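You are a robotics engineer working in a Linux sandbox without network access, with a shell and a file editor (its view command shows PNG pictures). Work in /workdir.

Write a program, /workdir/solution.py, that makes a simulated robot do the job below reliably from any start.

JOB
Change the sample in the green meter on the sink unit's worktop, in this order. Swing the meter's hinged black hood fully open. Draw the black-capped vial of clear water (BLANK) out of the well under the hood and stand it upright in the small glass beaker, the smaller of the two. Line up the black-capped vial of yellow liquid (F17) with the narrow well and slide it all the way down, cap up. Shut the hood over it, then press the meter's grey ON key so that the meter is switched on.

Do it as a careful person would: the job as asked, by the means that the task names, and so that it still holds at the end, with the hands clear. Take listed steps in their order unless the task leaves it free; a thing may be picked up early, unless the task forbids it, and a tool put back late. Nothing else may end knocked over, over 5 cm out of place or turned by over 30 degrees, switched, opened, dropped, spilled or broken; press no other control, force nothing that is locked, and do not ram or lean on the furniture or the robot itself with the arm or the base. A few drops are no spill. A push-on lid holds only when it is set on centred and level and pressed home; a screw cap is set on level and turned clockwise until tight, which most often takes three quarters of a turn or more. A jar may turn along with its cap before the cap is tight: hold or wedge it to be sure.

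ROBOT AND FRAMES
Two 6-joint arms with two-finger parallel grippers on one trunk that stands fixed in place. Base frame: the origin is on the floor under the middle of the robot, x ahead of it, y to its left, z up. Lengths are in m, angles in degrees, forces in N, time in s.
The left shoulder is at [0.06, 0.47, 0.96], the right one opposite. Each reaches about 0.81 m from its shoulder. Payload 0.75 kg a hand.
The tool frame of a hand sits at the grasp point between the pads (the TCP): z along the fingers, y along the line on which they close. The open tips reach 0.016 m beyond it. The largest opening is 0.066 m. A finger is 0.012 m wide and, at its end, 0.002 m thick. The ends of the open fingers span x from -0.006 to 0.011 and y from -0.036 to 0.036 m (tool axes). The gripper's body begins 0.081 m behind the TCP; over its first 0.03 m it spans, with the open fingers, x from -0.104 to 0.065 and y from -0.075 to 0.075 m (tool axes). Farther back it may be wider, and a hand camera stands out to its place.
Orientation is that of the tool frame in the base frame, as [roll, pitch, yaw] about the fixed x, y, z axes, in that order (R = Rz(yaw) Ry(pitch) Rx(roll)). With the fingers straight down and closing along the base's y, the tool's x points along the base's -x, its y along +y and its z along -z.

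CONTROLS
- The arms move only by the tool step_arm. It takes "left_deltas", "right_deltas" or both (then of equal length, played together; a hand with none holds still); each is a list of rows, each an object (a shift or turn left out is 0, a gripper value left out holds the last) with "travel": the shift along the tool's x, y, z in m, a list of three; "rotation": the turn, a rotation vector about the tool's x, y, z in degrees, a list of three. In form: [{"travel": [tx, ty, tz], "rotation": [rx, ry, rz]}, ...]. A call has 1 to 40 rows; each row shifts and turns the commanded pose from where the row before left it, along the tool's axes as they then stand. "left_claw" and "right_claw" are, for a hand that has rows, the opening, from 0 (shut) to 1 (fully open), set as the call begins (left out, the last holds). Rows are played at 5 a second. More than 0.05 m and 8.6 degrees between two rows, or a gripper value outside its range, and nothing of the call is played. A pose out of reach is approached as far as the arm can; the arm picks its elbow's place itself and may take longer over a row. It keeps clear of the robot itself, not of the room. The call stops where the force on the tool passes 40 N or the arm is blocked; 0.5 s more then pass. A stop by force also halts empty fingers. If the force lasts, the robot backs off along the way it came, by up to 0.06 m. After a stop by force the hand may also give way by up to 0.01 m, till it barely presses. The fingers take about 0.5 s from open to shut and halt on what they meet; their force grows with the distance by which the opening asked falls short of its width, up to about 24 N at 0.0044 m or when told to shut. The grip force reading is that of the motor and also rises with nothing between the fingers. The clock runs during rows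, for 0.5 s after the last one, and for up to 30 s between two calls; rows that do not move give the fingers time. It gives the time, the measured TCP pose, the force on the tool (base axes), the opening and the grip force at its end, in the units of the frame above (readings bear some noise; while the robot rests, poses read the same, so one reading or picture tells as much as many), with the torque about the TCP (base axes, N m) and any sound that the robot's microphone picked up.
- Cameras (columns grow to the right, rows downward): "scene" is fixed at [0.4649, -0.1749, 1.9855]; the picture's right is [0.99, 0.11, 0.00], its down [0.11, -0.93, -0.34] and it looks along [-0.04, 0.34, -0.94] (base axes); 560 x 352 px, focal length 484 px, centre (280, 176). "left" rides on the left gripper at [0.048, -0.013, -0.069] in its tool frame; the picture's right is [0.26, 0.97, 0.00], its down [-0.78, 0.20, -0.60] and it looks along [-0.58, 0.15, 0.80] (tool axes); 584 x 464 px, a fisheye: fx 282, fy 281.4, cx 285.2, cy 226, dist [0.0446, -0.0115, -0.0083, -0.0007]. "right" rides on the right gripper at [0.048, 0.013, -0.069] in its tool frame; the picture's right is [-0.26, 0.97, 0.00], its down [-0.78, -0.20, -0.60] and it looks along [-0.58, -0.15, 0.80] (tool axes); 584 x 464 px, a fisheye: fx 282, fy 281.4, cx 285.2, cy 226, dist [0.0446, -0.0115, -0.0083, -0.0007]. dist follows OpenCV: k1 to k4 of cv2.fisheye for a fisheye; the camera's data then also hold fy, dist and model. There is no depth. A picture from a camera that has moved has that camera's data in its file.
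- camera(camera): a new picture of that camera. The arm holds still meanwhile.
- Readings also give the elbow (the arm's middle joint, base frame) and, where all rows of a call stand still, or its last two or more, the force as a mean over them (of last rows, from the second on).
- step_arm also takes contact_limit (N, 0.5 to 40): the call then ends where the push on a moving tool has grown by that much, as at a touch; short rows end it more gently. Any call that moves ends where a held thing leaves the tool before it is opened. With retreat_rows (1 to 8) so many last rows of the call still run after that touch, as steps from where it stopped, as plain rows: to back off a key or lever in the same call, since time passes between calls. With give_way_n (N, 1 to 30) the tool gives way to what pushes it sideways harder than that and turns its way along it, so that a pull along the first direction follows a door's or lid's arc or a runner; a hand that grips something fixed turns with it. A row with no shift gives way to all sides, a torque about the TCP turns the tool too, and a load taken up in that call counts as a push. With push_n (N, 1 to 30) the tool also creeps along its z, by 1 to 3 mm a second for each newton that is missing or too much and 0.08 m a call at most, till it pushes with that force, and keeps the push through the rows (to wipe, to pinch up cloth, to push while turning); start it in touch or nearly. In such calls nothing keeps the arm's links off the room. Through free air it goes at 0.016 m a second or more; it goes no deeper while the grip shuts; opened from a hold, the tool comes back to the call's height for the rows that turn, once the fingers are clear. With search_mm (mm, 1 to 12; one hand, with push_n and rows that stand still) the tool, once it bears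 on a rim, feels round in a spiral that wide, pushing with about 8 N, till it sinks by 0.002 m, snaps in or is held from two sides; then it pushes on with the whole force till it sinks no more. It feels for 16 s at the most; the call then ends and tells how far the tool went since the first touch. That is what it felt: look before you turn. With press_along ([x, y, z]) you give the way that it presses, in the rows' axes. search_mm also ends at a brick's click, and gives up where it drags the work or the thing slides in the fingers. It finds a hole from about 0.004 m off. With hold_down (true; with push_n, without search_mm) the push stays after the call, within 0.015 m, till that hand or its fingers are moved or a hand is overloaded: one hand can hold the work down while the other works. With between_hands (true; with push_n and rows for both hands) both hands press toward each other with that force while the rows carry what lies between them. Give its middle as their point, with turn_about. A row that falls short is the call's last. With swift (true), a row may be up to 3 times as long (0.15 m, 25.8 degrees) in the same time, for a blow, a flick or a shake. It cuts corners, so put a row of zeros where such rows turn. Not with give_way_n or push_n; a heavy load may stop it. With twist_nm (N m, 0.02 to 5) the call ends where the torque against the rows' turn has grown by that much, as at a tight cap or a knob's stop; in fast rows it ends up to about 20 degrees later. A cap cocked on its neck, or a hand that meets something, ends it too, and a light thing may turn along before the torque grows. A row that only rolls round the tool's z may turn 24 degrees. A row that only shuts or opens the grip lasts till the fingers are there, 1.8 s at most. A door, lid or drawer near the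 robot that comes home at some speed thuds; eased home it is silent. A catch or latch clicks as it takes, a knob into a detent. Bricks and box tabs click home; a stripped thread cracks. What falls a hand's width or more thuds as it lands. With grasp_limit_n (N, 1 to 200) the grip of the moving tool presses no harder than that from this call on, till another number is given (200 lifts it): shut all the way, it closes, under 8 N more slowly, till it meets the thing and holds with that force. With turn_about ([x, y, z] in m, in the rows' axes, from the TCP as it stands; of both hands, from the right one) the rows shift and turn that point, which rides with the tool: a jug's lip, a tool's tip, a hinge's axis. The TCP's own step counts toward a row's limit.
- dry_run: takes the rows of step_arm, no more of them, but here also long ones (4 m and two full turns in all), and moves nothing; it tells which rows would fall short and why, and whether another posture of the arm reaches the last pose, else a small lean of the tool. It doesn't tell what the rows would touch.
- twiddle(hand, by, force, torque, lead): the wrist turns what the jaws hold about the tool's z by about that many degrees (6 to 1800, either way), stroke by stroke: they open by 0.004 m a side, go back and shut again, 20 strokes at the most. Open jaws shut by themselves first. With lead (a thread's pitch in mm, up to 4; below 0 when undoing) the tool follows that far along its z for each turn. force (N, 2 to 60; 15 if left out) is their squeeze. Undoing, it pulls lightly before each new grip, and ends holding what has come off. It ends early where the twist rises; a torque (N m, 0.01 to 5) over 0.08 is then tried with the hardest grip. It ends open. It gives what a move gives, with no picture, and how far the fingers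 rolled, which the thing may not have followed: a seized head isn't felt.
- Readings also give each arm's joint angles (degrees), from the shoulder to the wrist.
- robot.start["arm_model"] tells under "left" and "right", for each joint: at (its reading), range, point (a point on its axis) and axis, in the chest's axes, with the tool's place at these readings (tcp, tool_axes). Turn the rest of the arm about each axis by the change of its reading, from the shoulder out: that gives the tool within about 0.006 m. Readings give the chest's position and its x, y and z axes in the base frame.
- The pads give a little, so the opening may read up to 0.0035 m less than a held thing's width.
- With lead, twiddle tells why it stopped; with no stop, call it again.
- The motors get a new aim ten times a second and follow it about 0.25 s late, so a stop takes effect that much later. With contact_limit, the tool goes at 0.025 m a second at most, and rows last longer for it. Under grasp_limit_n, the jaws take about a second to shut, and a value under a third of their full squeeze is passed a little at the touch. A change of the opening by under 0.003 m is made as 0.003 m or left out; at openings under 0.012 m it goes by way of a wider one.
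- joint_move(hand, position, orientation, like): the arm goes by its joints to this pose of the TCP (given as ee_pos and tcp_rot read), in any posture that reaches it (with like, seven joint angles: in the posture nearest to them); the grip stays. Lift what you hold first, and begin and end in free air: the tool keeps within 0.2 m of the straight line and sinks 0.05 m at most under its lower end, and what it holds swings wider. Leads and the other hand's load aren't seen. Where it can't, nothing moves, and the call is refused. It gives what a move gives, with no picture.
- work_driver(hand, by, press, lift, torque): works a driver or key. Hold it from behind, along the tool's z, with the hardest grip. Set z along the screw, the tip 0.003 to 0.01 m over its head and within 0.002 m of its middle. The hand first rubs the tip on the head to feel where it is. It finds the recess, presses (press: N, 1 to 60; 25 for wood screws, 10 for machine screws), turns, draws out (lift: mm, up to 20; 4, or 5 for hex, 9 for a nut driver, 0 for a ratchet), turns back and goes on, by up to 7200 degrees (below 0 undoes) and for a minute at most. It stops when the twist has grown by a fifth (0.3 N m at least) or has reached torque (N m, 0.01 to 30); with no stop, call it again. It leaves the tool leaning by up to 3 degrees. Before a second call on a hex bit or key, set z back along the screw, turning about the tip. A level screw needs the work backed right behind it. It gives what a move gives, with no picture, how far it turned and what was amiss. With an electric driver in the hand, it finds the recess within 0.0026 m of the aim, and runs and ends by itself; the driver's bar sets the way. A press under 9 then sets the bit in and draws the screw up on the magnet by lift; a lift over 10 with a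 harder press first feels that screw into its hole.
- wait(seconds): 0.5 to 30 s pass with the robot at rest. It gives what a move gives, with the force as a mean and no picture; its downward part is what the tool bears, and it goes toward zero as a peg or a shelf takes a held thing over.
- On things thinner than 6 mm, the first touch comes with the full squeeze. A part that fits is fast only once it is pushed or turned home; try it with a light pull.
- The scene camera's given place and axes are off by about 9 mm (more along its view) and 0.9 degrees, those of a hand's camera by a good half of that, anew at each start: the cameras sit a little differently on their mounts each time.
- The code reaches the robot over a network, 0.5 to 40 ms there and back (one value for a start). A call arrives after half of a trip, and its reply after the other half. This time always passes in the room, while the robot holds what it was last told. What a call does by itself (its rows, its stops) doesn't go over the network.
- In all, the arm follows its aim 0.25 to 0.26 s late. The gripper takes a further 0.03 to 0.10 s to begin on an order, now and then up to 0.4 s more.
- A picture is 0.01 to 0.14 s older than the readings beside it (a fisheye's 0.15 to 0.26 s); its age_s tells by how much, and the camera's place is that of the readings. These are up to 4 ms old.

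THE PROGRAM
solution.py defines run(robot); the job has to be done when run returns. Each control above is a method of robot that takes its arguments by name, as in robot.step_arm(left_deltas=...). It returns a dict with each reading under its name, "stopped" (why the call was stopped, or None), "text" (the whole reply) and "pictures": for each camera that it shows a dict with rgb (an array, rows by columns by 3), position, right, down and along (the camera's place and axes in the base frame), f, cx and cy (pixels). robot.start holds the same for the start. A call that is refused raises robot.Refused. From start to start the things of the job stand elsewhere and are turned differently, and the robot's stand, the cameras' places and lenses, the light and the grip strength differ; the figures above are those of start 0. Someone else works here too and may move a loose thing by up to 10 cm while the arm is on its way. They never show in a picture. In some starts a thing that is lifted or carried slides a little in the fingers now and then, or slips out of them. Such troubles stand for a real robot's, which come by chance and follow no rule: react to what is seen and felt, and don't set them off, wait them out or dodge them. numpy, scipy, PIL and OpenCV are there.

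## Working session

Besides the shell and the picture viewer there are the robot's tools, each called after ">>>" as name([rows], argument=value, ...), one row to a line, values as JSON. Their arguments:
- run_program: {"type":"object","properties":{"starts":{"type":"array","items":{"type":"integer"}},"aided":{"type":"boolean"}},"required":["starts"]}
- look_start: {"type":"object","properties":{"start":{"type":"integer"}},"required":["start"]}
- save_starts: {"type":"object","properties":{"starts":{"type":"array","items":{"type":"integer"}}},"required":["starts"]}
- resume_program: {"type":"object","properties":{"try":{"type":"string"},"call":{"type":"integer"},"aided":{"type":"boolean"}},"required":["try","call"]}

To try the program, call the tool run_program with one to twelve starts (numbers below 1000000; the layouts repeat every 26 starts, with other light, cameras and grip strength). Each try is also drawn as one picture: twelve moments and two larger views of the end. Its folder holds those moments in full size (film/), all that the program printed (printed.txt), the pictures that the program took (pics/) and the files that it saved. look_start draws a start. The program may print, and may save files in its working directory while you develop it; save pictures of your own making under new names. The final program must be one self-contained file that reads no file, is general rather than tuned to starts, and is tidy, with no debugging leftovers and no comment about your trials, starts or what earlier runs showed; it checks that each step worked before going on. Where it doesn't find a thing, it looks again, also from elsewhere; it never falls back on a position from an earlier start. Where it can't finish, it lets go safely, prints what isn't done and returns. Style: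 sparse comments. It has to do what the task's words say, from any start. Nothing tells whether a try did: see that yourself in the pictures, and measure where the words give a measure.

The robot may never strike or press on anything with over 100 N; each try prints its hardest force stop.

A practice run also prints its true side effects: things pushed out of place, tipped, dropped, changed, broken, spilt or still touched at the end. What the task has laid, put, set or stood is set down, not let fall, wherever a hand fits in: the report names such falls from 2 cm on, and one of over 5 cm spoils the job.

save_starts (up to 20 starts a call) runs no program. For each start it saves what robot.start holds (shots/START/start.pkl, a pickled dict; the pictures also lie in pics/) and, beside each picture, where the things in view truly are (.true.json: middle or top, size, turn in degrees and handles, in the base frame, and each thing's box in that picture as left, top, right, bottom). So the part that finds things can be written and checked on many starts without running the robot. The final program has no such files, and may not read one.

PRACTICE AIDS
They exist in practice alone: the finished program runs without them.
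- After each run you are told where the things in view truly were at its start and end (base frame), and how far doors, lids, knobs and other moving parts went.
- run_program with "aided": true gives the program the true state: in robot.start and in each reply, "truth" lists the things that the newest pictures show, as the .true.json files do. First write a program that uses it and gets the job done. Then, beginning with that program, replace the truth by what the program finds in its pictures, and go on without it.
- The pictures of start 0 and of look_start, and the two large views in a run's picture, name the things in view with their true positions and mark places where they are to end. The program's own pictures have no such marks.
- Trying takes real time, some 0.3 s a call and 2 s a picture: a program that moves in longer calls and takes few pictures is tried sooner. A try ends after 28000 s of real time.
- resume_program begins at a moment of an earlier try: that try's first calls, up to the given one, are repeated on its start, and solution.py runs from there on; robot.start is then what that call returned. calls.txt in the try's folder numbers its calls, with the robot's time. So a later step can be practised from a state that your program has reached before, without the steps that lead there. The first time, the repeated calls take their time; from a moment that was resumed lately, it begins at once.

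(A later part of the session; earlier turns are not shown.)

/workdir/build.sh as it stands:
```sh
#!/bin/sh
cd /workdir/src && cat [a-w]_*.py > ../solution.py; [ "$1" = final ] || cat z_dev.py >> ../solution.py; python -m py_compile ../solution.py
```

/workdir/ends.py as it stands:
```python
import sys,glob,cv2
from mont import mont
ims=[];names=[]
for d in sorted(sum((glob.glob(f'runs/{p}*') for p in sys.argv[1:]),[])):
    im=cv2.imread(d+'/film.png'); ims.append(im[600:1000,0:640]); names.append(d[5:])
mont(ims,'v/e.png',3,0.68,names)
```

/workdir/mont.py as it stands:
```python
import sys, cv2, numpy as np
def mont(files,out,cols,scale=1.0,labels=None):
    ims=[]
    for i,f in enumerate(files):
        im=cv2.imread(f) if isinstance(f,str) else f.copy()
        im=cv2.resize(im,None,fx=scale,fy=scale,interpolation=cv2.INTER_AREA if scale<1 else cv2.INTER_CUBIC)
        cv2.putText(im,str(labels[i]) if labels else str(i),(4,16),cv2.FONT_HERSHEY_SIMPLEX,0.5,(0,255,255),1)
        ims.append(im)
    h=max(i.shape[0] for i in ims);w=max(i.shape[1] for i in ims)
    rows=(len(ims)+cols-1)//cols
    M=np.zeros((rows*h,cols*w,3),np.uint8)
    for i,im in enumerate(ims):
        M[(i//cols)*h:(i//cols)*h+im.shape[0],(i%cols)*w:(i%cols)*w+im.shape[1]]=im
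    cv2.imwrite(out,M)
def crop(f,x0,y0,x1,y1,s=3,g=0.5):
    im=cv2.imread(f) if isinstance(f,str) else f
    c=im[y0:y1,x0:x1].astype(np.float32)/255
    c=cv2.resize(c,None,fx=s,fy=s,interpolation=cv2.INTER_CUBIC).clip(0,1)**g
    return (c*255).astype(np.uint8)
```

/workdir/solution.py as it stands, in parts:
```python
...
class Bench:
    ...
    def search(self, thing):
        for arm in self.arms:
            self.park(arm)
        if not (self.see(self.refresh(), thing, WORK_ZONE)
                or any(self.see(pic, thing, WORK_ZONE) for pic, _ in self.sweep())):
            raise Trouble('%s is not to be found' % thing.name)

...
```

View /workdir/v/e.png

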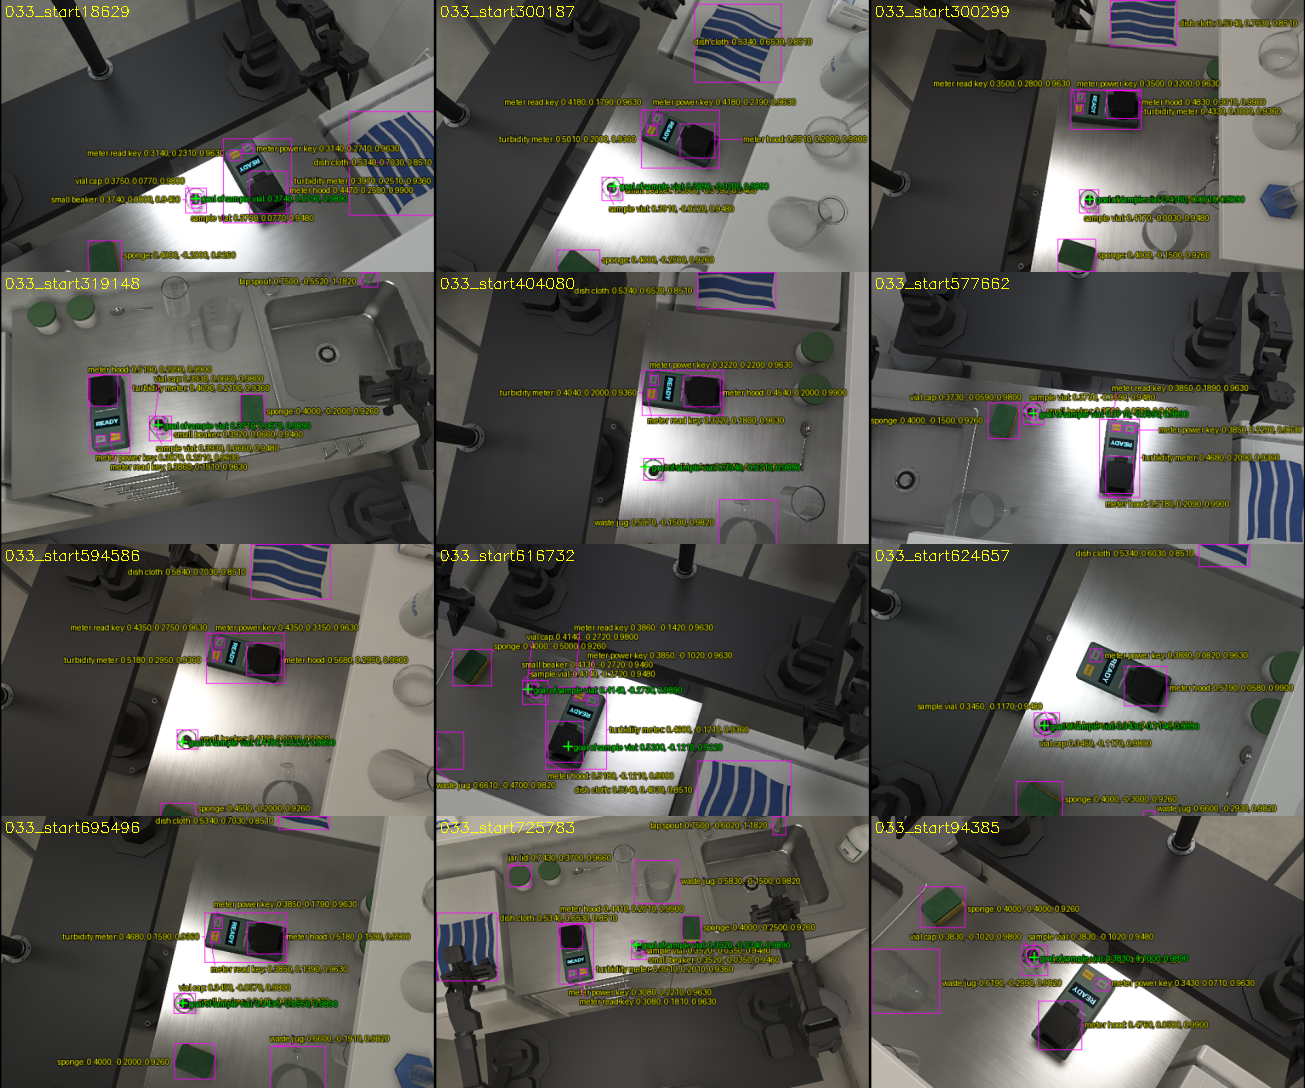

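```bash
cd /workdir && grep -n "> put\|!! put" runs/033_start616732/notes.txt; awk '/> put/{n++} n>=2' runs/033_start616732/notes.txt | grep -v "^ *fit\|^ *pic" | cut -c1-200 | head -70
```

```text
107:  > put (right, the BLANK vial, (beaker, None))  #41
209:  > put (right, the F17 vial, (well, None))  #78
310:    !! put Again()
317:  > put (right, the F17 vial, (well, None))  #95
  > put (right, the F17 vial, (well, None))  #78
    mv r 9 [ 514.4 -122.  1054.6] miss [-1.58 -0.48 -2.94 -0.13  0.55 -0.23] F [-15.0, -13.6, -8.4] op 0.0254 
    in_hand [ 0.4  0.1 68.9] 29.9
    track True meter [ 462.44 -122.13  908.84    0.07] hood 99.8 dq [-0.22 -0.15  0.42  0.35  1.31  0.98] rest [ 0.45  0.2  -0.22 -0.12  0.1   0.02]
    mv r 2 [ 514.4 -122.2 1045.5] miss [ 0.46  0.98 -1.05 -0.09  0.09  0.31] F [15.7, 12.3, 2.2] op 0.0254 
    mv r 1 [ 514.4 -122.2 1045.5] miss [ 0.56  0.68 -0.25 -0.16  0.03  0.26] F [15.3, 12.0, 1.4] op 0.0254 
    mv r 1 [ 514.4 -122.2 1045.5] miss [ 0.46  0.58  0.04 -0.1  -0.04  0.25] F [15.1, 12.6, 1.9] op 0.0254 
    in_hand [ 0.3  0.1 69. ] 29.8
    track True meter [ 462.43 -122.13  908.81    0.06] hood 99.8 dq [-0.22 -0.14  0.43  0.35  1.31  0.99] rest [ 0.38  0.23 -0.44 -0.11  0.12  0.02]
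    mv r 2 [ 514.3 -122.2 1043.6] miss [ 0.92 -0.06 -0.05  0.07 -0.02 -0.15] F [18.0, 14.7, 5.6] op 0.0254 
    mv r 1 [ 514.3 -122.2 1043.6] miss [ 0.13  0.32 -1.05 -0.05 -0.13  0.05] F [14.5, 10.9, 2.5] op 0.0254 
    in_hand [ 0.5  0.1 68.9] 29.9
    track True meter [ 462.44 -122.13  908.83    0.07] hood 99.8 dq [-0.22 -0.14  0.42  0.35  1.31  0.99] rest [ 0.47  0.2  -0.38 -0.11  0.11  0.02]
    mv r 4 [ 514.4 -122.1 1033.5] miss [ 0.68  0.28  2.95  0.04 -0.33  0.13] F [13.4, 11.2, 2.5] op 0.0254 
    in_hand [ 0.4  0.1 68.9] 30.1
    mv r 4 [ 514.4 -122.1 1026.5] miss [ 1.3   0.38  8.81  0.81 -0.99 -0.08] F [12.0, 9.9, 12.1] op 0.0254 
    in_hand [ 0.4  0.1 69. ] 31.2
    mv r 5 [ 514.4 -122.1 1022.6] miss [ 2.54  1.67 12.74  1.12 -1.51 -0.14] F [8.3, 6.3, 18.0] op 0.0254 
    in_hand [ 0.7  0.1 68.7] 33.0
    mv r 4 [ 514.2 -122.4 1051.2] miss [ 0.29  0.23  3.07  0.19 -0.17 -0.12] F [9.2, 8.3, -1.2] op 0.0254 
    !! put Again()
  > refresh ()  #94
      track True meter [ 462.38 -122.06  908.83    0.07] hood 99.8
    see_meter -> True
  plan -> (right, 30, (well, None)) F17 vial in_hand [ 0.7  0.1 68.7] 33.0
  > put (right, the F17 vial, (well, None))  #95
    mv r 2 [ 514.1 -122.3 1054.2] miss [ 0.17 -0.06  0.48  0.2  -0.04 -0.05] F [-13.7, -9.8, -7.2] op 0.0254 
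    in_hand [ 0.5  0.  68.8] 32.9
    track True meter [ 462.41 -122.06  908.78    0.08] hood 99.8 dq [-0.21 -0.14  0.41  0.34  1.32  0.98] rest [ 0.37  0.16 -0.12 -0.15  0.11  0.03]
    mv r 3 [ 514.  -122.4 1045.3] miss [ 0.65 -1.07  1.32 -0.12 -0.32 -0.14] F [18.6, 14.4, 4.6] op 0.0254 
    mv r 1 [ 514.  -122.4 1045.3] miss [ 0.55 -1.07  1.12 -0.06 -0.27 -0.19] F [-6.9, -5.6, -1.4] op 0.0254 
    mv r 1 [ 514.  -122.4 1045.3] miss [ 0.33 -0.68 -0.64 -0.25  0.09 -0.23] F [-15.0, -11.9, -6.9] op 0.0254 
    in_hand [ 0.5  0.  68.8] 33.0
    track True meter [ 462.4  -122.08  908.8     0.08] hood 99.8 dq [-0.21 -0.14  0.41  0.34  1.32  0.98] rest [ 0.37  0.28  0.   -0.14  0.11  0.03]
    mv r 2 [ 514.  -122.4 1043.3] miss [-0.66  1.   -0.04  0.34  0.15 -0.14] F [17.2, 14.4, 3.8] op 0.0254 
    mv r 1 [ 514.  -122.4 1043.3] miss [-0.15  0.4   1.65  0.28 -0.03 -0.15] F [-6.9, -4.8, -6.8] op 0.0254 
    mv r 1 [ 514.  -122.4 1043.3] miss [-0.49 -0.1  -1.21 -0.15  0.13  0.39] F [-3.4, -2.3, 2.3] op 0.0254 
    in_hand [ 0.6  0.  68.8] 33.1
    track True meter [ 462.39 -122.12  908.82    0.07] hood 99.8 dq [-0.21 -0.14  0.4   0.34  1.33  0.98] rest [ 0.41  0.48  0.08 -0.13  0.12  0.03]
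    mv r 4 [ 514.1 -122.5 1033.3] miss [ 0.33  0.67  2.68 -0.03 -0.22  0.36] F [15.4, 12.8, 3.9] op 0.0254 
    in_hand [ 0.5  0.1 68.8] 33.0
    mv r 4 [ 514.1 -122.5 1026.3] miss [ 0.01  0.03  2.87  0.08  0.01 -0.08] F [6.9, 4.7, 4.3] op 0.0254 
    in_hand [ 0.4  0.1 68.8] 32.7
    mv r 5 [ 514.1 -122.5 1004.4] miss [-0.67 -0.83 -1.56  0.02  0.07 -0.12] F [2.9, 2.6, 5.6] op 0.0254 
    in_hand [ 0.4  0.1 68.8] 32.7
    mv r 3 [ 514.1 -122.5  998.4] miss [-0.16 -0.54  1.32  0.22 -0.16 -0.02] F [-0.6, -1.1, 6.5] op 0.0254 
    in_hand [ 0.4  0.1 68.8] 32.7
    grip (0.038,) 0.0384 0.0
    mv r 4 [ 513.  -123.  1017.6] miss [-0.09  0.46  1.17  0.33 -0.11 -0.09] F [1.2, 0.3, -7.6] op 0.0384 
    mv r 4 [ 501.6 -130.1 1040. ] miss [-0.1  -0.47  0.28 -0.13 -0.3  -0.1 ] F [15.0, 11.6, 2.0] op 0.0384 
      in_well -> True F17 vial lost [ 515.7 -121.6  921.4]
    whereabouts -> True F17 vial well [ 515.7 -121.6  921.4]
> swing_hood (0)  #118
  hood_plan -> (right, (0, 50, 55))
  > view_meter (right) {'hood': True} #118
    mv r 4 [ 451.5 -147.5 1090.8] miss [-0.74 -1.06  2.55  0.12 -0.05  0.12] F [-1.1, -1.1, -7.3] op 0.0384 
      track True meter [ 462.4  -122.12  909.19    0.08] hood 100.0 dq [-0.21 -0.17  0.41  0.34  1.32  0.99] rest [-0.02  0.04 -0.78 -0.01 -0.01 -0.04]
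    see_meter -> True
  hood_plan -> (right, (0, 50, 55))
  > lead_hood (right, -0.06109, (0, 50, 55))  #120
    grip (0.05,) 0.0504 0.0
    mv r 7 [ 576.6 -122.  1091.2] miss [-0.64  0.68 -2.97 -0.14  0.4   0.24] F [-14.0, -16.0, -5.8] op 0.0504 
    track True meter [ 462.12 -121.9   909.17    0.07] hood 100.0 dq [-0.19 -0.22  0.47  0.34  1.29  1.04] rest [ 0.09 -0.59 -0.11  0.11  0.01  0.11]
    mv r 4 [ 592.6 -121.8 1068.4] miss [ 0.22  0.76  1.38  0.13 -0.21 -0.06] F [-11.1, -8.6, -0.8] op 0.0504 
    track True meter [ 461.95 -121.74  909.04    0.06] hood 100.0 dq [-0.16 -0.24  0.52  0.34  1.26  1.07] rest [-0.07 -0.6  -0.11  0.16  0.05  0.18]
    mv r 3 [ 599.4 -121.6 1058.5] miss [-0.09 -0.21 -2.48 -0.03  0.23  0.01] F [-3.4, -2.2, 3.8] op 0.0504 
    mv r 1 [ 599.4 -121.6 1058.5] miss [ 0.83 -0.34  4.37  0.1  -0.26 -0.12] F [5.5, 3.0, -4.7] op 0.0504 
    mv r 1 [ 599.4 -121.6 1058.5] miss [ 0.53  0.34  1.19  0.04 -0.07 -0.  ] F [9.2, 7.9, 5.1] op 0.0504 
    grip (0, 6, 3) 0.0359 7.0
    mv r 29 [ 465.2 -121.7 1017.6] miss [ 0.24 -0.17  0.9  -0.08 -0.04  0.14] F [9.5, 13.2, 2.4] op 0.0359 
```

```bash
cd /workdir && grep -n "track True\|^ *> " runs/033_start624657/notes.txt | sed 's/ dq.*//' | cut -c1-130 | awk 'NR>8' | head -90
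```

```text
30:      track True meter [470.1   57.08 911.74  -0.67] hood 0.0
32:  > view_meter (left) {'hood': True} #9
36:      track True meter [470.02  56.94 911.6   -0.66] hood -0.0
39:  > lead_hood (left, 1.789, (-8, 50, 60))  #11
44:    track True meter [469.85  57.29 910.51  -0.66] hood -0.0
48:    track True meter [469.66  57.1  910.63  -0.65] hood -0.0
57:  > view_meter (left) {'hood': True} #23
61:      track True meter [470.51  60.41 910.6   -2.49] hood 99.8
63:> bring (the BLANK vial, beaker)  #25
64:  > refresh ()  #25
67:      track True meter [470.75  59.9  910.51  -2.57] hood 99.8
76:  > locate (left, the small beaker)  #26
80:    track True meter [471.14  58.22 910.07  -2.45] hood 99.8
84:  > view_meter (left)  #28
88:      track True meter [471.36  58.02 909.96  -2.47] hood 99.8
91:  > pick (left, 45, the BLANK vial)  #30
96:    track True meter [471.29  57.99 910.05  -2.47] hood 99.8
100:    track True meter [471.57  57.67 909.95  -2.48] hood 99.8
108:  > refresh ()  #40
111:      track True meter [471.51  57.63 909.95  -2.48] hood 99.8
120:  > put (left, the BLANK vial, (beaker, None))  #41
185:> bring (the F17 vial, well)  #63
186:  > refresh ()  #63
189:      track True meter [471.65  57.76 909.94  -2.46] hood 99.8
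196:  > calibrate (right)  #65
200:  > view_meter (right, -0.03, 0.17)  #67
204:      track True meter [472.33  58.64 910.16  -2.37] hood 99.8
206:  > view_meter (right, 0.02, 0.12)  #69
210:      track True meter [473.59  59.56 910.01  -2.2 ] hood 99.8
212:  > locate (right, the F17 vial)  #71
216:    track True meter [474.5   60.14 910.11  -2.08] hood 99.8
222:  > pick (right, 30, the F17 vial)  #73
242:  > refresh ()  #84
245:      track True meter [474.5   60.14 910.11  -2.07] hood 99.8
248:  > put (right, the F17 vial, (worktop, [418.7 -54.8 910.1]))  #85
286:  > refresh ()  #98
289:      track True meter [474.5   60.16 910.11  -2.07] hood 99.8
293:  > locate (left, the F17 vial)  #100
297:    track True meter [474.63  60.2  910.15  -2.09] hood 99.8
303:  > pick (left, 45, the F17 vial)  #102
322:  > refresh ()  #112
325:      track True meter [474.65  60.22 910.14  -2.09] hood 99.8
328:  > put (left, the F17 vial, (well, None))  #113
334:    track True meter [474.51  60.42 909.91  -2.07] hood 99.8
340:    track True meter [474.48  60.41 909.97  -2.06] hood 99.8
348:    track True meter [474.48  60.35 909.95  -2.07] hood 99.8
406:> swing_hood (0)  #134
408:  > view_meter (left) {'hood': True} #134
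412:      track True meter [474.51  60.43 910.1   -2.07] hood 99.9
415:  > lead_hood (left, -0.06109, (-8, 50, 60))  #136
420:    track True meter [474.39  60.84 910.29  -2.07] hood 99.9
424:    track True meter [474.46  60.71 910.29  -2.08] hood 99.9
433:  > view_meter (left) {'hood': True} #148
437:      track True meter [474.97  60.77 910.39  -2.04] hood -0.1
439:> switch_on ()  #150
440:  > view_meter (left, -0.03, 0.12)  #150
444:      track True meter [474.71  60.84 910.43  -2.05] hood -0.1
447:  > press_key (left, 10, 0.004)  #152
452:    track True meter [474.62  60.6  910.5   -2.08] hood -0.1
456:    track True meter [474.45  60.66 910.51  -2.09] hood -0.1
461:  > view_meter (left, -0.03, 0.12)  #160
465:      track True meter [474.68  60.75 910.5   -2.05] hood -0.1
468:> finish ()  #162
```

```bash
cd /workdir && ./build.sh final && cp solution.py old/final_034.py && wc -l solution.py && md5sum solution.py && grep -n "open(\|pickle\|note(\|truth\|print(" solution.py; awk 'length>120' solution.py; python -m pyflakes solution.py 2>&1 | head; grep -n "#" solution.py | grep -v -- "-----"; python - <<'E'
import random,glob,re
used={int(re.search(r'start(\d+)',d)[1]) for d in glob.glob('/workdir/runs/*')}|{int(d.split('/')[-1]) for d in glob.glob('/workdir/shots/*') if d.split('/')[-1].isdigit()}
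random.seed(34)
lay=list(range(26)); random.shuffle(lay)
out=[]
for l in lay:
    while True:
        s=random.randrange(40,38000)*26+l
        if s not in used: break
    out.append(s)
print(out[:12], lay[:12]); print(out[12:24], lay[12:24]); print(out[24:], lay[24:])
E
```

```text
1468 solution.py
7dcbd0253fdafa1e3dfb6e2989a6a8b4  solution.py
1465:            print('Stopped: %s.' % (str(trouble) or 'the way is not clear'))
1466:            print('Not done: %s.' % ', '.join(name for name, _ in steps[k:]))
python3.13: No module named pyflakes
277:# The meter's frame lies under its middle on the worktop, x toward the hood.
294:# The frames of the vials and the beaker lie at the middle of their foot.
302:# The point between the fingertips that things are held by, and the tips' end (tool frame).
511:        # A moving joint trails its command by sag + slack * direction; both are learnt on the way.
1062:        # How many pictures in a row have shown edges there: a passing shadow weighs less than a thing.
1275:            # Fingertips that open deep in the beaker wedge themselves in it.
[435900, 941544, 102807, 660031, 285187, 529276, 498521, 651262, 535812, 363635, 352057, 773118] [10, 6, 3, 21, 19, 20, 23, 14, 4, 25, 17, 8]
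[913135, 306385, 224463, 977713, 668941, 927058, 723344, 403402, 424394, 191757, 128622, 758438] [15, 1, 5, 9, 13, 2, 24, 12, 22, 7, 0, 18]
[479581, 708048] [11, 16]
```

>>> run_program(starts=[435900,941544,102807,660031,285187,529276,498521,651262,535812,363635,352057,773118])

```text
start 435900: the program ran to its end; ended at 191 s after 127 calls; force stops 0; side effects: none; picture: runs/034_start435900/film.png
truly, at the start (base frame, m): meter hood middle [0.568, 0.217, 0.99], turned to -0.0 degrees (shut 0.0, open 100.0); small beaker middle [0.388, -0.004, 0.946], turned 46.0 degrees; sample vial middle [0.55, 0.067, 0.945], turned 90.0 degrees; meter power key middle [0.435, 0.237, 0.963], slid to -0.0 (shut 0.0, open 0.002); meter read key middle [0.435, 0.197, 0.963], slid to -0.0 (shut 0.0, open 0.002); turbidity meter middle [0.517, 0.217, 0.936], turned 0.0 degrees; vial cap middle [0.55, 0.067, 0.977], turned 90.0 degrees; sponge middle [0.45, -0.15, 0.926]
truly, at the end (base frame, m): meter hood middle [0.569, 0.218, 0.99], turned to -0.0 degrees (shut 0.0, open 100.0); sample vial middle [0.389, -0.006, 0.948], turned 60.0 degrees; small beaker middle [0.388, -0.004, 0.946], turned 46.0 degrees; meter power key middle [0.436, 0.24, 0.963], slid to -0.0 (shut 0.0, open 0.002); meter read key middle [0.436, 0.2, 0.963], slid to -0.0 (shut 0.0, open 0.002); turbidity meter middle [0.518, 0.219, 0.936], turned -1.0 degrees; sponge middle [0.45, -0.15, 0.926]; tap spout middle [0.8, -0.502, 1.182], turned to 0.0 degrees (shut 0.0, open 60.0)
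truly, parts that move: meter hood turns from 0 (shut) to 100 (open) degrees: -0 at the start, -0 to 100 on the way, -0 at the end; meter power key slides from 0 (shut) to 2 (open) mm: -0 at the start, -0 to 2 on the way, -0 at the end; meter read key slides from 0 (shut) to 2 (open) mm: -0 at the start, -0 to -0 on the way, -0 at the end; tap spout turns from 0 (shut) to 60 (open) degrees: 0 at the start, 0 to 0 on the way, 0 at the end; top sink unit drawer slides from 0 (shut) to 475 (open) mm: 0 at the start, 0 to 0 on the way, 0 at the end; second sink unit drawer slides from 0 (shut) to 475 (open) mm: 0 at the start, 0 to 0 on the way, 0 at the end

start 941544: the program ran to its end; ended at 275 s after 189 calls; force stops 0; side effects: none; picture: runs/034_start941544/film.png
truly, at the start (base frame, m): meter hood middle [0.568, 0.105, 0.99], turned to -0.0 degrees (shut 0.0, open 100.0); small beaker middle [0.423, -0.158, 0.946], turned 156.0 degrees; sample vial middle [0.55, -0.045, 0.945], turned 90.0 degrees; meter power key middle [0.435, 0.125, 0.963], slid to -0.0 (shut 0.0, open 0.002); meter read key middle [0.435, 0.085, 0.963], slid to -0.0 (shut 0.0, open 0.002); turbidity meter middle [0.517, 0.105, 0.936], turned 0.0 degrees; sponge middle [0.45, -0.25, 0.926]; vial cap middle [0.55, -0.045, 0.977], turned 90.0 degrees
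truly, at the end (base frame, m): meter hood middle [0.57, 0.106, 0.99], turned to -0.0 degrees (shut 0.0, open 100.0); sample vial middle [0.424, -0.156, 0.948], turned 66.0 degrees; small beaker middle [0.423, -0.158, 0.946], turned 157.0 degrees; meter power key middle [0.437, 0.13, 0.963], slid to -0.0 (shut 0.0, open 0.002); sponge middle [0.45, -0.25, 0.926]; vial cap middle [0.424, -0.156, 0.98], turned 66.0 degrees; dish cloth middle [0.584, 0.653, 0.851], its own corners [[0.715, 0.529, 0.851], [0.712, 0.767, 0.853], [0.469, 0.768, 0.851], [0.472, 0.531, 0.852]], 100% lying open; meter read key middle [0.436, 0.09, 0.963], slid to -0.0 (shut 0.0, open 0.002)
truly, parts that move: meter hood turns from 0 (shut) to 100 (open) degrees: -0 at the start, -0 to 100 on the way, -0 at the end; meter power key slides from 0 (shut) to 2 (open) mm: -0 at the start, -0 to 2 on the way, -0 at the end; meter read key slides from 0 (shut) to 2 (open) mm: -0 at the start, -0 to -0 on the way, -0 at the end; top sink unit drawer slides from 0 (shut) to 475 (open) mm: 0 at the start, 0 to 0 on the way, 0 at the end; second sink unit drawer slides from 0 (shut) to 475 (open) mm: 0 at the start, 0 to 0 on the way, 0 at the end

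start 102807: the program ran to its end; ended at 202 s after 129 calls; force stops 0; side effects: none; picture: runs/034_start102807/film.png
truly, at the start (base frame, m): meter hood middle [0.518, 0.088, 0.99], turned to -0.0 degrees (shut 0.0, open 100.0); small beaker middle [0.392, -0.089, 0.946], turned 76.0 degrees; sample vial middle [0.5, -0.062, 0.945], turned 90.0 degrees; meter well top [0.52, 0.088, 0.922], turned 0.0 degrees; meter power key middle [0.385, 0.108, 0.963], slid to -0.0 (shut 0.0, open 0.002); meter read key middle [0.385, 0.068, 0.963], slid to -0.0 (shut 0.0, open 0.002); turbidity meter middle [0.467, 0.088, 0.936], turned 0.0 degrees; sponge middle [0.4, -0.25, 0.926]; vial cap middle [0.5, -0.062, 0.977], turned 90.0 degrees
truly, at the end (base frame, m): meter hood middle [0.518, 0.088, 0.99], turned to -0.0 degrees (shut 0.0, open 100.0); sample vial middle [0.394, -0.088, 0.948], turned 71.0 degrees; small beaker middle [0.392, -0.089, 0.946], turned 76.0 degrees; meter power key middle [0.385, 0.108, 0.963], slid to -0.0 (shut 0.0, open 0.002); sponge middle [0.4, -0.25, 0.926]; dish cloth middle [0.534, 0.653, 0.851], its own corners [[0.665, 0.529, 0.851], [0.662, 0.767, 0.853], [0.419, 0.768, 0.851], [0.422, 0.531, 0.852]], 100% lying open; waste jug middle [0.66, -0.263, 0.982], turned 100.0 degrees; tap spout middle [0.75, -0.602, 1.182], turned to 0.0 degrees (shut 0.0, open 60.0); vial cap middle [0.394, -0.088, 0.98], turned 71.0 degrees; meter read key middle [0.385, 0.068, 0.963], slid to -0.0 (shut 0.0, open 0.002)
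truly, parts that move: meter hood turns from 0 (shut) to 100 (open) degrees: -0 at the start, -0 to 99.8 on the way, -0 at the end; meter power key slides from 0 (shut) to 2 (open) mm: -0 at the start, -0 to 2 on the way, -0 at the end; meter read key slides from 0 (shut) to 2 (open) mm: -0 at the start, -0 to -0 on the way, -0 at the end; tap spout turns from 0 (shut) to 60 (open) degrees: 0 at the start, 0 to 0 on the way, 0 at the end; top sink unit drawer slides from 0 (shut) to 475 (open) mm: 0 at the start, 0 to 0 on the way, 0 at the end; second sink unit drawer slides from 0 (shut) to 475 (open) mm: 0 at the start, 0 to 0 on the way, 0 at the end

start 660031: the program ran to its end; ended at 282 s after 190 calls; force stops 0; side effects: none; picture: runs/034_start660031/film.png
truly, at the start (base frame, m): meter hood middle [0.518, 0.095, 0.99], turned to -0.0 degrees (shut 0.0, open 100.0); small beaker middle [0.522, -0.168, 0.946], turned 69.0 degrees; sample vial middle [0.5, -0.055, 0.945], turned 90.0 degrees; meter well top [0.52, 0.095, 0.922], turned 0.0 degrees; meter power key middle [0.385, 0.115, 0.963], slid to -0.0 (shut 0.0, open 0.002); meter read key middle [0.385, 0.075, 0.963], slid to -0.0 (shut 0.0, open 0.002); vial cap middle [0.5, -0.055, 0.977], turned 90.0 degrees; sponge middle [0.4, -0.3, 0.926]; turbidity meter middle [0.467, 0.095, 0.936], turned 0.0 degrees; dish cloth middle [0.534, 0.603, 0.851], its own corners [[0.665, 0.479, 0.851], [0.662, 0.717, 0.853], [0.419, 0.718, 0.851], [0.422, 0.481, 0.852]], 100% lying open
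truly, at the end (base frame, m): meter hood middle [0.519, 0.095, 0.99], turned to -0.0 degrees (shut 0.0, open 100.0); sample vial middle [0.524, -0.167, 0.948], turned 55.0 degrees; small beaker middle [0.522, -0.168, 0.946], turned 69.0 degrees; meter power key middle [0.387, 0.117, 0.963], slid to -0.0 (shut 0.0, open 0.002); sponge middle [0.4, -0.3, 0.926]; dish cloth middle [0.534, 0.603, 0.851], its own corners [[0.665, 0.479, 0.851], [0.662, 0.717, 0.853], [0.419, 0.718, 0.851], [0.422, 0.481, 0.852]], 100% lying open; vial cap middle [0.524, -0.167, 0.98], turned 55.0 degrees; waste jug middle [0.66, -0.255, 0.982], turned 100.0 degrees; tap spout middle [0.75, -0.652, 1.182], turned to 0.0 degrees (shut 0.0, open 60.0); meter read key middle [0.386, 0.077, 0.963], slid to -0.0 (shut 0.0, open 0.002); turbidity meter middle [0.469, 0.096, 0.936], turned -1.0 degrees
truly, parts that move: meter hood turns from 0 (shut) to 100 (open) degrees: -0 at the start, -0 to 100 on the way, -0 at the end; meter power key slides from 0 (shut) to 2 (open) mm: -0 at the start, -0 to 2 on the way, -0 at the end; meter read key slides from 0 (shut) to 2 (open) mm: -0 at the start, -0 to -0 on the way, -0 at the end; top sink unit drawer slides from 0 (shut) to 475 (open) mm: 0 at the start, 0 to 0 on the way, 0 at the end; tap spout turns from 0 (shut) to 60 (open) degrees: 0 at the start, 0 to 0 on the way, 0 at the end; second sink unit drawer slides from 0 (shut) to 475 (open) mm: 0 at the start, 0 to 0 on the way, 0 at the end

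start 285187: the program ran to its end; ended at 188 s after 127 calls; force stops 0; side effects: none; picture: runs/034_start285187/film.png
truly, at the start (base frame, m): meter hood middle [0.441, 0.2, 0.99], turned to -0.0 degrees (shut 0.0, open 100.0); small beaker middle [0.352, -0.035, 0.946], turned 94.0 degrees; sample vial middle [0.423, 0.05, 0.945], turned 90.0 degrees; meter power key middle [0.308, 0.22, 0.963], slid to -0.0 (shut 0.0, open 0.002); meter read key middle [0.308, 0.18, 0.963], slid to -0.0 (shut 0.0, open 0.002); turbidity meter middle [0.39, 0.2, 0.936], turned 0.0 degrees; vial cap middle [0.423, 0.05, 0.977], turned 90.0 degrees; sponge middle [0.4, -0.25, 0.926]
truly, at the end (base frame, m): meter hood middle [0.441, 0.2, 0.99], turned to -0.0 degrees (shut 0.0, open 100.0); sample vial middle [0.353, -0.036, 0.948], turned 77.0 degrees; small beaker middle [0.352, -0.035, 0.946], turned 94.0 degrees; meter power key middle [0.309, 0.222, 0.963], slid to -0.0 (shut 0.0, open 0.002); sponge middle [0.4, -0.25, 0.926]; meter read key middle [0.308, 0.182, 0.963], slid to -0.0 (shut 0.0, open 0.002); turbidity meter middle [0.391, 0.201, 0.936], turned -1.0 degrees; dish cloth middle [0.534, 0.653, 0.851], its own corners [[0.665, 0.529, 0.851], [0.662, 0.767, 0.853], [0.419, 0.768, 0.851], [0.422, 0.531, 0.852]], 100% lying open; tap spout middle [0.75, -0.602, 1.182], turned to 0.0 degrees (shut 0.0, open 60.0); waste jug middle [0.583, -0.15, 0.982], turned 100.0 degrees; jar lid middle [0.743, 0.37, 0.966], turned 90.0 degrees
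truly, parts that move: meter hood turns from 0 (shut) to 100 (open) degrees: -0 at the start, -0 to 100 on the way, -0 at the end; meter power key slides from 0 (shut) to 2 (open) mm: -0 at the start, -0 to 2 on the way, -0 at the end; meter read key slides from 0 (shut) to 2 (open) mm: -0 at the start, -0 to -0 on the way, -0 at the end; tap spout turns from 0 (shut) to 60 (open) degrees: 0 at the start, 0 to 0 on the way, 0 at the end; top sink unit drawer slides from 0 (shut) to 475 (open) mm: 0 at the start, 0 to 0 on the way, 0 at the end; second sink unit drawer slides from 0 (shut) to 475 (open) mm: 0 at the start, 0 to 0 on the way, 0 at the end

start 529276: the program ran to its end; ended at 198 s after 132 calls; force stops 0; side effects: none; picture: runs/034_start529276/film.png
truly, at the start (base frame, m): meter hood middle [0.518, 0.209, 0.99], turned to -0.0 degrees (shut 0.0, open 100.0); small beaker middle [0.37, -0.058, 0.946], turned -47.0 degrees; sample vial middle [0.5, 0.059, 0.945], turned 90.0 degrees; meter power key middle [0.385, 0.229, 0.963], slid to -0.0 (shut 0.0, open 0.002); meter read key middle [0.385, 0.189, 0.963], slid to -0.0 (shut 0.0, open 0.002); turbidity meter middle [0.467, 0.209, 0.936], turned 0.0 degrees; vial cap middle [0.5, 0.059, 0.977], turned 90.0 degrees; sponge middle [0.4, -0.15, 0.926]
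truly, at the end (base frame, m): meter hood middle [0.518, 0.21, 0.99], turned to -0.0 degrees (shut 0.0, open 100.0); sample vial middle [0.373, -0.06, 0.948], turned 71.0 degrees; small beaker middle [0.37, -0.058, 0.946], turned -47.0 degrees; meter power key middle [0.386, 0.231, 0.963], slid to -0.0 (shut 0.0, open 0.002); meter read key middle [0.385, 0.191, 0.963], slid to -0.0 (shut 0.0, open 0.002); turbidity meter middle [0.468, 0.21, 0.936], turned -1.0 degrees; sponge middle [0.4, -0.15, 0.926]; tap spout middle [0.75, -0.502, 1.182], turned to 0.0 degrees (shut 0.0, open 60.0); vial cap middle [0.373, -0.06, 0.98], turned 71.0 degrees
truly, parts that move: meter hood turns from 0 (shut) to 100 (open) degrees: -0 at the start, -0 to 100 on the way, -0 at the end; meter power key slides from 0 (shut) to 2 (open) mm: -0 at the start, -0 to 2 on the way, -0 at the end; meter read key slides from 0 (shut) to 2 (open) mm: -0 at the start, -0 to -0 on the way, -0 at the end; tap spout turns from 0 (shut) to 60 (open) degrees: 0 at the start, 0 to 0 on the way, 0 at the end; top sink unit drawer slides from 0 (shut) to 475 (open) mm: 0 at the start, 0 to 0 on the way, 0 at the end; second sink unit drawer slides from 0 (shut) to 475 (open) mm: 0 at the start, 0 to 0 on the way, 0 at the end

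start 498521: the program ran to its end; ended at 240 s after 162 calls; force stops 0; side effects: none; picture: runs/034_start498521/film.png
truly, at the start (base frame, m): meter hood middle [0.437, 0.15, 0.99], turned to -0.0 degrees (shut 0.0, open 100.0); small beaker middle [0.32, -0.168, 0.946], turned -93.0 degrees; sample vial middle [0.419, 0.0, 0.945], turned 90.0 degrees; meter power key middle [0.304, 0.17, 0.963], slid to -0.0 (shut 0.0, open 0.002); meter read key middle [0.304, 0.13, 0.963], slid to -0.0 (shut 0.0, open 0.002); turbidity meter middle [0.386, 0.15, 0.936], turned 0.0 degrees; vial cap middle [0.419, 0.0, 0.977], turned 90.0 degrees; sponge middle [0.4, -0.3, 0.926]; waste jug middle [0.579, -0.2, 0.982], turned 100.0 degrees
truly, at the end (base frame, m): meter hood middle [0.437, 0.15, 0.99], turned to -0.0 degrees (shut 0.0, open 100.0); small beaker middle [0.32, -0.168, 0.946], turned -92.0 degrees; meter power key middle [0.305, 0.171, 0.963], slid to -0.0 (shut 0.0, open 0.002); sponge middle [0.4, -0.3, 0.926]; vial cap middle [0.323, -0.167, 0.98], turned 82.0 degrees; dish cloth middle [0.534, 0.603, 0.851], its own corners [[0.665, 0.479, 0.851], [0.662, 0.717, 0.853], [0.419, 0.718, 0.851], [0.422, 0.481, 0.852]], 100% lying open; turbidity meter middle [0.387, 0.15, 0.936], turned -1.0 degrees; waste jug middle [0.579, -0.2, 0.982], turned 100.0 degrees; meter read key middle [0.304, 0.131, 0.963], slid to -0.0 (shut 0.0, open 0.002); tap spout middle [0.75, -0.652, 1.182], turned to 0.0 degrees (shut 0.0, open 60.0); jar lid middle [0.739, 0.32, 0.966], turned 90.0 degrees
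truly, parts that move: meter hood turns from 0 (shut) to 100 (open) degrees: -0 at the start, -0 to 100 on the way, -0 at the end; meter power key slides from 0 (shut) to 2 (open) mm: -0 at the start, -0 to 2 on the way, -0 at the end; meter read key slides from 0 (shut) to 2 (open) mm: -0 at the start, -0 to -0 on the way, -0 at the end; tap spout turns from 0 (shut) to 60 (open) degrees: 0 at the start, 0 to 0 on the way, 0 at the end; top sink unit drawer slides from 0 (shut) to 475 (open) mm: 0 at the start, 0 to 0 on the way, 0 at the end; second sink unit drawer slides from 0 (shut) to 475 (open) mm: 0 at the start, 0 to 0 on the way, 0 at the end

start 651262: the program ran to its end; ended at 186 s after 128 calls; force stops 0; side effects: none; picture: runs/034_start651262/film.png
truly, at the start (base frame, m): meter hood middle [0.455, 0.2, 0.99], turned to -0.0 degrees (shut 0.0, open 100.0); small beaker middle [0.355, -0.019, 0.946], turned -82.0 degrees; sample vial middle [0.437, 0.05, 0.945], turned 90.0 degrees; meter power key middle [0.322, 0.22, 0.963], slid to -0.0 (shut 0.0, open 0.002); meter read key middle [0.322, 0.18, 0.963], slid to -0.0 (shut 0.0, open 0.002); turbidity meter middle [0.404, 0.2, 0.936], turned 0.0 degrees; vial cap middle [0.437, 0.05, 0.977], turned 90.0 degrees; sponge middle [0.4, -0.25, 0.926]
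truly, at the end (base frame, m): meter hood middle [0.456, 0.199, 0.99], turned to 0.0 degrees (shut 0.0, open 100.0); sample vial middle [0.36, -0.024, 0.948], turned 77.0 degrees; small beaker middle [0.355, -0.019, 0.946], turned -81.0 degrees; meter power key middle [0.323, 0.219, 0.963], slid to -0.0 (shut 0.0, open 0.002); sponge middle [0.4, -0.25, 0.926]; meter read key middle [0.323, 0.179, 0.963], slid to -0.0 (shut 0.0, open 0.002); turbidity meter middle [0.406, 0.199, 0.936], turned 0.0 degrees; dish cloth middle [0.534, 0.653, 0.851], its own corners [[0.665, 0.529, 0.851], [0.662, 0.767, 0.853], [0.419, 0.768, 0.851], [0.422, 0.531, 0.852]], 100% lying open; tap spout middle [0.75, -0.602, 1.182], turned to 0.0 degrees (shut 0.0, open 60.0); waste jug middle [0.597, -0.15, 0.982], turned 100.0 degrees
truly, parts that move: meter hood turns from 0 (shut) to 100 (open) degrees: -0 at the start, -0 to 99.9 on the way, 0 at the end; meter power key slides from 0 (shut) to 2 (open) mm: -0 at the start, -0 to 2 on the way, -0 at the end; meter read key slides from 0 (shut) to 2 (open) mm: -0 at the start, -0 to -0 on the way, -0 at the end; tap spout turns from 0 (shut) to 60 (open) degrees: 0 at the start, 0 to 0 on the way, 0 at the end; top sink unit drawer slides from 0 (shut) to 475 (open) mm: 0 at the start, 0 to 0 on the way, 0 at the end; second sink unit drawer slides from 0 (shut) to 475 (open) mm: 0 at the start, 0 to 0 on the way, 0 at the end

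start 535812: the program ran to its end; ended at 183 s after 125 calls; force stops 0; side effects: none; picture: runs/034_start535812/film.png
truly, at the start (base frame, m): meter hood middle [0.487, 0.2, 0.99], turned to -0.0 degrees (shut 0.0, open 100.0); small beaker middle [0.352, -0.007, 0.946], turned 119.0 degrees; sample vial middle [0.469, 0.05, 0.945], turned 90.0 degrees; meter well top [0.489, 0.2, 0.922], turned 0.0 degrees; meter power key middle [0.354, 0.22, 0.963], slid to -0.0 (shut 0.0, open 0.002); meter read key middle [0.354, 0.18, 0.963], slid to -0.0 (shut 0.0, open 0.002); turbidity meter middle [0.436, 0.2, 0.936], turned 0.0 degrees; sponge middle [0.4, -0.25, 0.926]; vial cap middle [0.469, 0.05, 0.977], turned 90.0 degrees
truly, at the end (base frame, m): meter hood middle [0.487, 0.2, 0.99], turned to -0.0 degrees (shut 0.0, open 100.0); sample vial middle [0.354, -0.007, 0.948], turned 74.0 degrees; small beaker middle [0.352, -0.007, 0.946], turned 118.0 degrees; meter power key middle [0.354, 0.22, 0.963], slid to -0.0 (shut 0.0, open 0.002); sponge middle [0.4, -0.25, 0.926]; meter read key middle [0.354, 0.18, 0.963], slid to -0.0 (shut 0.0, open 0.002); turbidity meter middle [0.437, 0.2, 0.936], turned 0.0 degrees; dish cloth middle [0.534, 0.653, 0.851], its own corners [[0.665, 0.529, 0.851], [0.662, 0.767, 0.853], [0.419, 0.768, 0.851], [0.422, 0.531, 0.852]], 100% lying open; tap spout middle [0.75, -0.602, 1.182], turned to 0.0 degrees (shut 0.0, open 60.0); waste jug middle [0.629, -0.15, 0.982], turned 100.0 degrees
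truly, parts that move: meter hood turns from 0 (shut) to 100 (open) degrees: -0 at the start, -0 to 100 on the way, -0 at the end; meter power key slides from 0 (shut) to 2 (open) mm: -0 at the start, -0 to 2 on the way, -0 at the end; meter read key slides from 0 (shut) to 2 (open) mm: -0 at the start, -0 to -0 on the way, -0 at the end; tap spout turns from 0 (shut) to 60 (open) degrees: 0 at the start, 0 to 0 on the way, 0 at the end; top sink unit drawer slides from 0 (shut) to 475 (open) mm: 0 at the start, 0 to 0 on the way, 0 at the end; second sink unit drawer slides from 0 (shut) to 475 (open) mm: 0 at the start, 0 to 0 on the way, 0 at the end

start 363635: the program ran to its end; ended at 196 s after 128 calls; force stops 0; side effects: none; picture: runs/034_start363635/film.png
truly, at the start (base frame, m): meter hood middle [0.483, 0.3, 0.99], turned to -0.0 degrees (shut 0.0, open 100.0); small beaker middle [0.415, -0.002, 0.946], turned 63.0 degrees; sample vial middle [0.465, 0.15, 0.945], turned 90.0 degrees; meter power key middle [0.35, 0.32, 0.963], slid to -0.0 (shut 0.0, open 0.002); meter read key middle [0.35, 0.28, 0.963], slid to -0.0 (shut 0.0, open 0.002); turbidity meter middle [0.432, 0.3, 0.936], turned 0.0 degrees; vial cap middle [0.465, 0.15, 0.977], turned 90.0 degrees; sponge middle [0.4, -0.15, 0.926]
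truly, at the end (base frame, m): meter hood middle [0.483, 0.3, 0.99], turned to -0.0 degrees (shut 0.0, open 100.0); small beaker middle [0.415, -0.002, 0.946], turned 63.0 degrees; meter power key middle [0.35, 0.32, 0.963], slid to -0.0 (shut 0.0, open 0.002); meter read key middle [0.35, 0.28, 0.963], slid to -0.0 (shut 0.0, open 0.002); turbidity meter middle [0.433, 0.3, 0.936], turned 0.0 degrees; sponge middle [0.4, -0.15, 0.926]; tap spout middle [0.75, -0.502, 1.182], turned to 0.0 degrees (shut 0.0, open 60.0); dish cloth middle [0.534, 0.753, 0.851], its own corners [[0.665, 0.629, 0.851], [0.662, 0.867, 0.853], [0.419, 0.868, 0.851], [0.422, 0.631, 0.852]], 100% lying open
truly, parts that move: meter hood turns from 0 (shut) to 100 (open) degrees: -0 at the start, -0 to 100 on the way, -0 at the end; meter power key slides from 0 (shut) to 2 (open) mm: -0 at the start, -0 to 2 on the way, -0 at the end; meter read key slides from 0 (shut) to 2 (open) mm: -0 at the start, -0 to -0 on the way, -0 at the end; tap spout turns from 0 (shut) to 60 (open) degrees: 0 at the start, 0 to 0 on the way, 0 at the end; top sink unit drawer slides from 0 (shut) to 475 (open) mm: 0 at the start, 0 to 0 on the way, 0 at the end; second sink unit drawer slides from 0 (shut) to 475 (open) mm: 0 at the start, 0 to 0 on the way, 0 at the end

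start 352057: the program ran to its end; ended at 192 s after 128 calls; force stops 0; side effects: none; picture: runs/034_start352057/film.png
truly, at the start (base frame, m): meter hood middle [0.55, 0.2, 0.99], turned to -0.0 degrees (shut 0.0, open 100.0); small beaker middle [0.39, -0.019, 0.946], turned -155.0 degrees; sample vial middle [0.532, 0.05, 0.945], turned 90.0 degrees; meter well top [0.552, 0.2, 0.922], turned 0.0 degrees; meter power key middle [0.417, 0.22, 0.963], slid to -0.0 (shut 0.0, open 0.002); meter read key middle [0.417, 0.18, 0.963], slid to -0.0 (shut 0.0, open 0.002); turbidity meter middle [0.499, 0.2, 0.936], turned 0.0 degrees; sponge middle [0.4, -0.25, 0.926]; vial cap middle [0.532, 0.05, 0.977], turned 90.0 degrees
truly, at the end (base frame, m): meter hood middle [0.549, 0.201, 0.99], turned to -0.0 degrees (shut 0.0, open 100.0); sample vial middle [0.389, -0.023, 0.948], turned 62.0 degrees; small beaker middle [0.39, -0.019, 0.946], turned -155.0 degrees; meter power key middle [0.416, 0.22, 0.963], slid to -0.0 (shut 0.0, open 0.002); sponge middle [0.4, -0.25, 0.926]; meter read key middle [0.416, 0.18, 0.963], slid to -0.0 (shut 0.0, open 0.002); turbidity meter middle [0.499, 0.2, 0.936], turned 0.0 degrees; dish cloth middle [0.534, 0.653, 0.851], its own corners [[0.665, 0.529, 0.851], [0.662, 0.767, 0.853], [0.419, 0.768, 0.851], [0.422, 0.531, 0.852]], 100% lying open; tap spout middle [0.75, -0.602, 1.182], turned to 0.0 degrees (shut 0.0, open 60.0)
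truly, parts that move: meter hood turns from 0 (shut) to 100 (open) degrees: -0 at the start, -0 to 99.8 on the way, -0 at the end; meter power key slides from 0 (shut) to 2 (open) mm: -0 at the start, -0 to 2 on the way, -0 at the end; meter read key slides from 0 (shut) to 2 (open) mm: -0 at the start, -0 to -0 on the way, -0 at the end; tap spout turns from 0 (shut) to 60 (open) degrees: 0 at the start, 0 to 0 on the way, 0 at the end; top sink unit drawer slides from 0 (shut) to 475 (open) mm: 0 at the start, 0 to 0 on the way, 0 at the end; second sink unit drawer slides from 0 (shut) to 475 (open) mm: 0 at the start, 0 to 0 on the way, 0 at the end

start 773118: the program ran to its end; ended at 193 s after 127 calls; force stops 0; side effects: none; picture: runs/034_start773118/film.png
truly, at the start (base frame, m): meter hood middle [0.518, 0.186, 0.99], turned to -0.0 degrees (shut 0.0, open 100.0); small beaker middle [0.345, -0.055, 0.946], turned -31.0 degrees; sample vial middle [0.5, 0.036, 0.945], turned 90.0 degrees; meter well top [0.52, 0.186, 0.922], turned 0.0 degrees; meter power key middle [0.385, 0.206, 0.963], slid to -0.0 (shut 0.0, open 0.002); meter read key middle [0.385, 0.166, 0.963], slid to -0.0 (shut 0.0, open 0.002); turbidity meter middle [0.467, 0.186, 0.936], turned 0.0 degrees; vial cap middle [0.5, 0.036, 0.977], turned 90.0 degrees; sponge middle [0.4, -0.15, 0.926]; top sink unit drawer middle [0.525, 0.228, 0.787], slid to 0.0 (shut 0.0, open 0.475)
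truly, at the end (base frame, m): meter hood middle [0.518, 0.186, 0.99], turned to -0.0 degrees (shut 0.0, open 100.0); sample vial middle [0.348, -0.059, 0.948], turned 73.0 degrees; small beaker middle [0.345, -0.055, 0.946], turned -31.0 degrees; meter power key middle [0.385, 0.206, 0.963], slid to -0.0 (shut 0.0, open 0.002); meter read key middle [0.385, 0.166, 0.963], slid to -0.0 (shut 0.0, open 0.002); turbidity meter middle [0.468, 0.186, 0.936], turned 0.0 degrees; sponge middle [0.4, -0.15, 0.926]; tap spout middle [0.75, -0.502, 1.182], turned to 0.0 degrees (shut 0.0, open 60.0); vial cap middle [0.348, -0.059, 0.98], turned 73.0 degrees
truly, parts that move: meter hood turns from 0 (shut) to 100 (open) degrees: -0 at the start, -0 to 100 on the way, -0 at the end; meter power key slides from 0 (shut) to 2 (open) mm: -0 at the start, -0 to 2 on the way, -0 at the end; meter read key slides from 0 (shut) to 2 (open) mm: -0 at the start, -0 to -0 on the way, -0 at the end; top sink unit drawer slides from 0 (shut) to 475 (open) mm: 0 at the start, 0 to 0 on the way, 0 at the end; tap spout turns from 0 (shut) to 60 (open) degrees: 0 at the start, 0 to 0 on the way, 0 at the end; second sink unit drawer slides from 0 (shut) to 475 (open) mm: 0 at the start, 0 to 0 on the way, 0 at the end
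```

```bash
cd /workdir && wc -c runs/034*/printed.txt | tail -13; ls runs/034_start363635 runs/034_start363635/film; head -5 runs/034_start363635/calls.txt; grep -il "thud\|crack" runs/034*/calls.txt; python ends.py 034
```

```text
0 runs/034_start102807/printed.txt
0 runs/034_start285187/printed.txt
0 runs/034_start352057/printed.txt
0 runs/034_start363635/printed.txt
0 runs/034_start435900/printed.txt
0 runs/034_start498521/printed.txt
0 runs/034_start529276/printed.txt
0 runs/034_start535812/printed.txt
0 runs/034_start651262/printed.txt
0 runs/034_start660031/printed.txt
0 runs/034_start773118/printed.txt
0 runs/034_start941544/printed.txt
0 total
runs/034_start363635:
calls.txt
film
film.png
pics
printed.txt
solution.py

runs/034_start363635/film:
00_0s.png
01_16s.png
02_27s.png
03_48s.png
04_62s.png
05_76s.png
06_89s.png
07_103s.png
08_121s.png
09_145s.png
10_168s.png
11_196s.png
1 2.0 s joint_move
2 3.7 s joint_move
3 3.8 s camera
4 7.3 s step_arm
5 7.3 s camera
```

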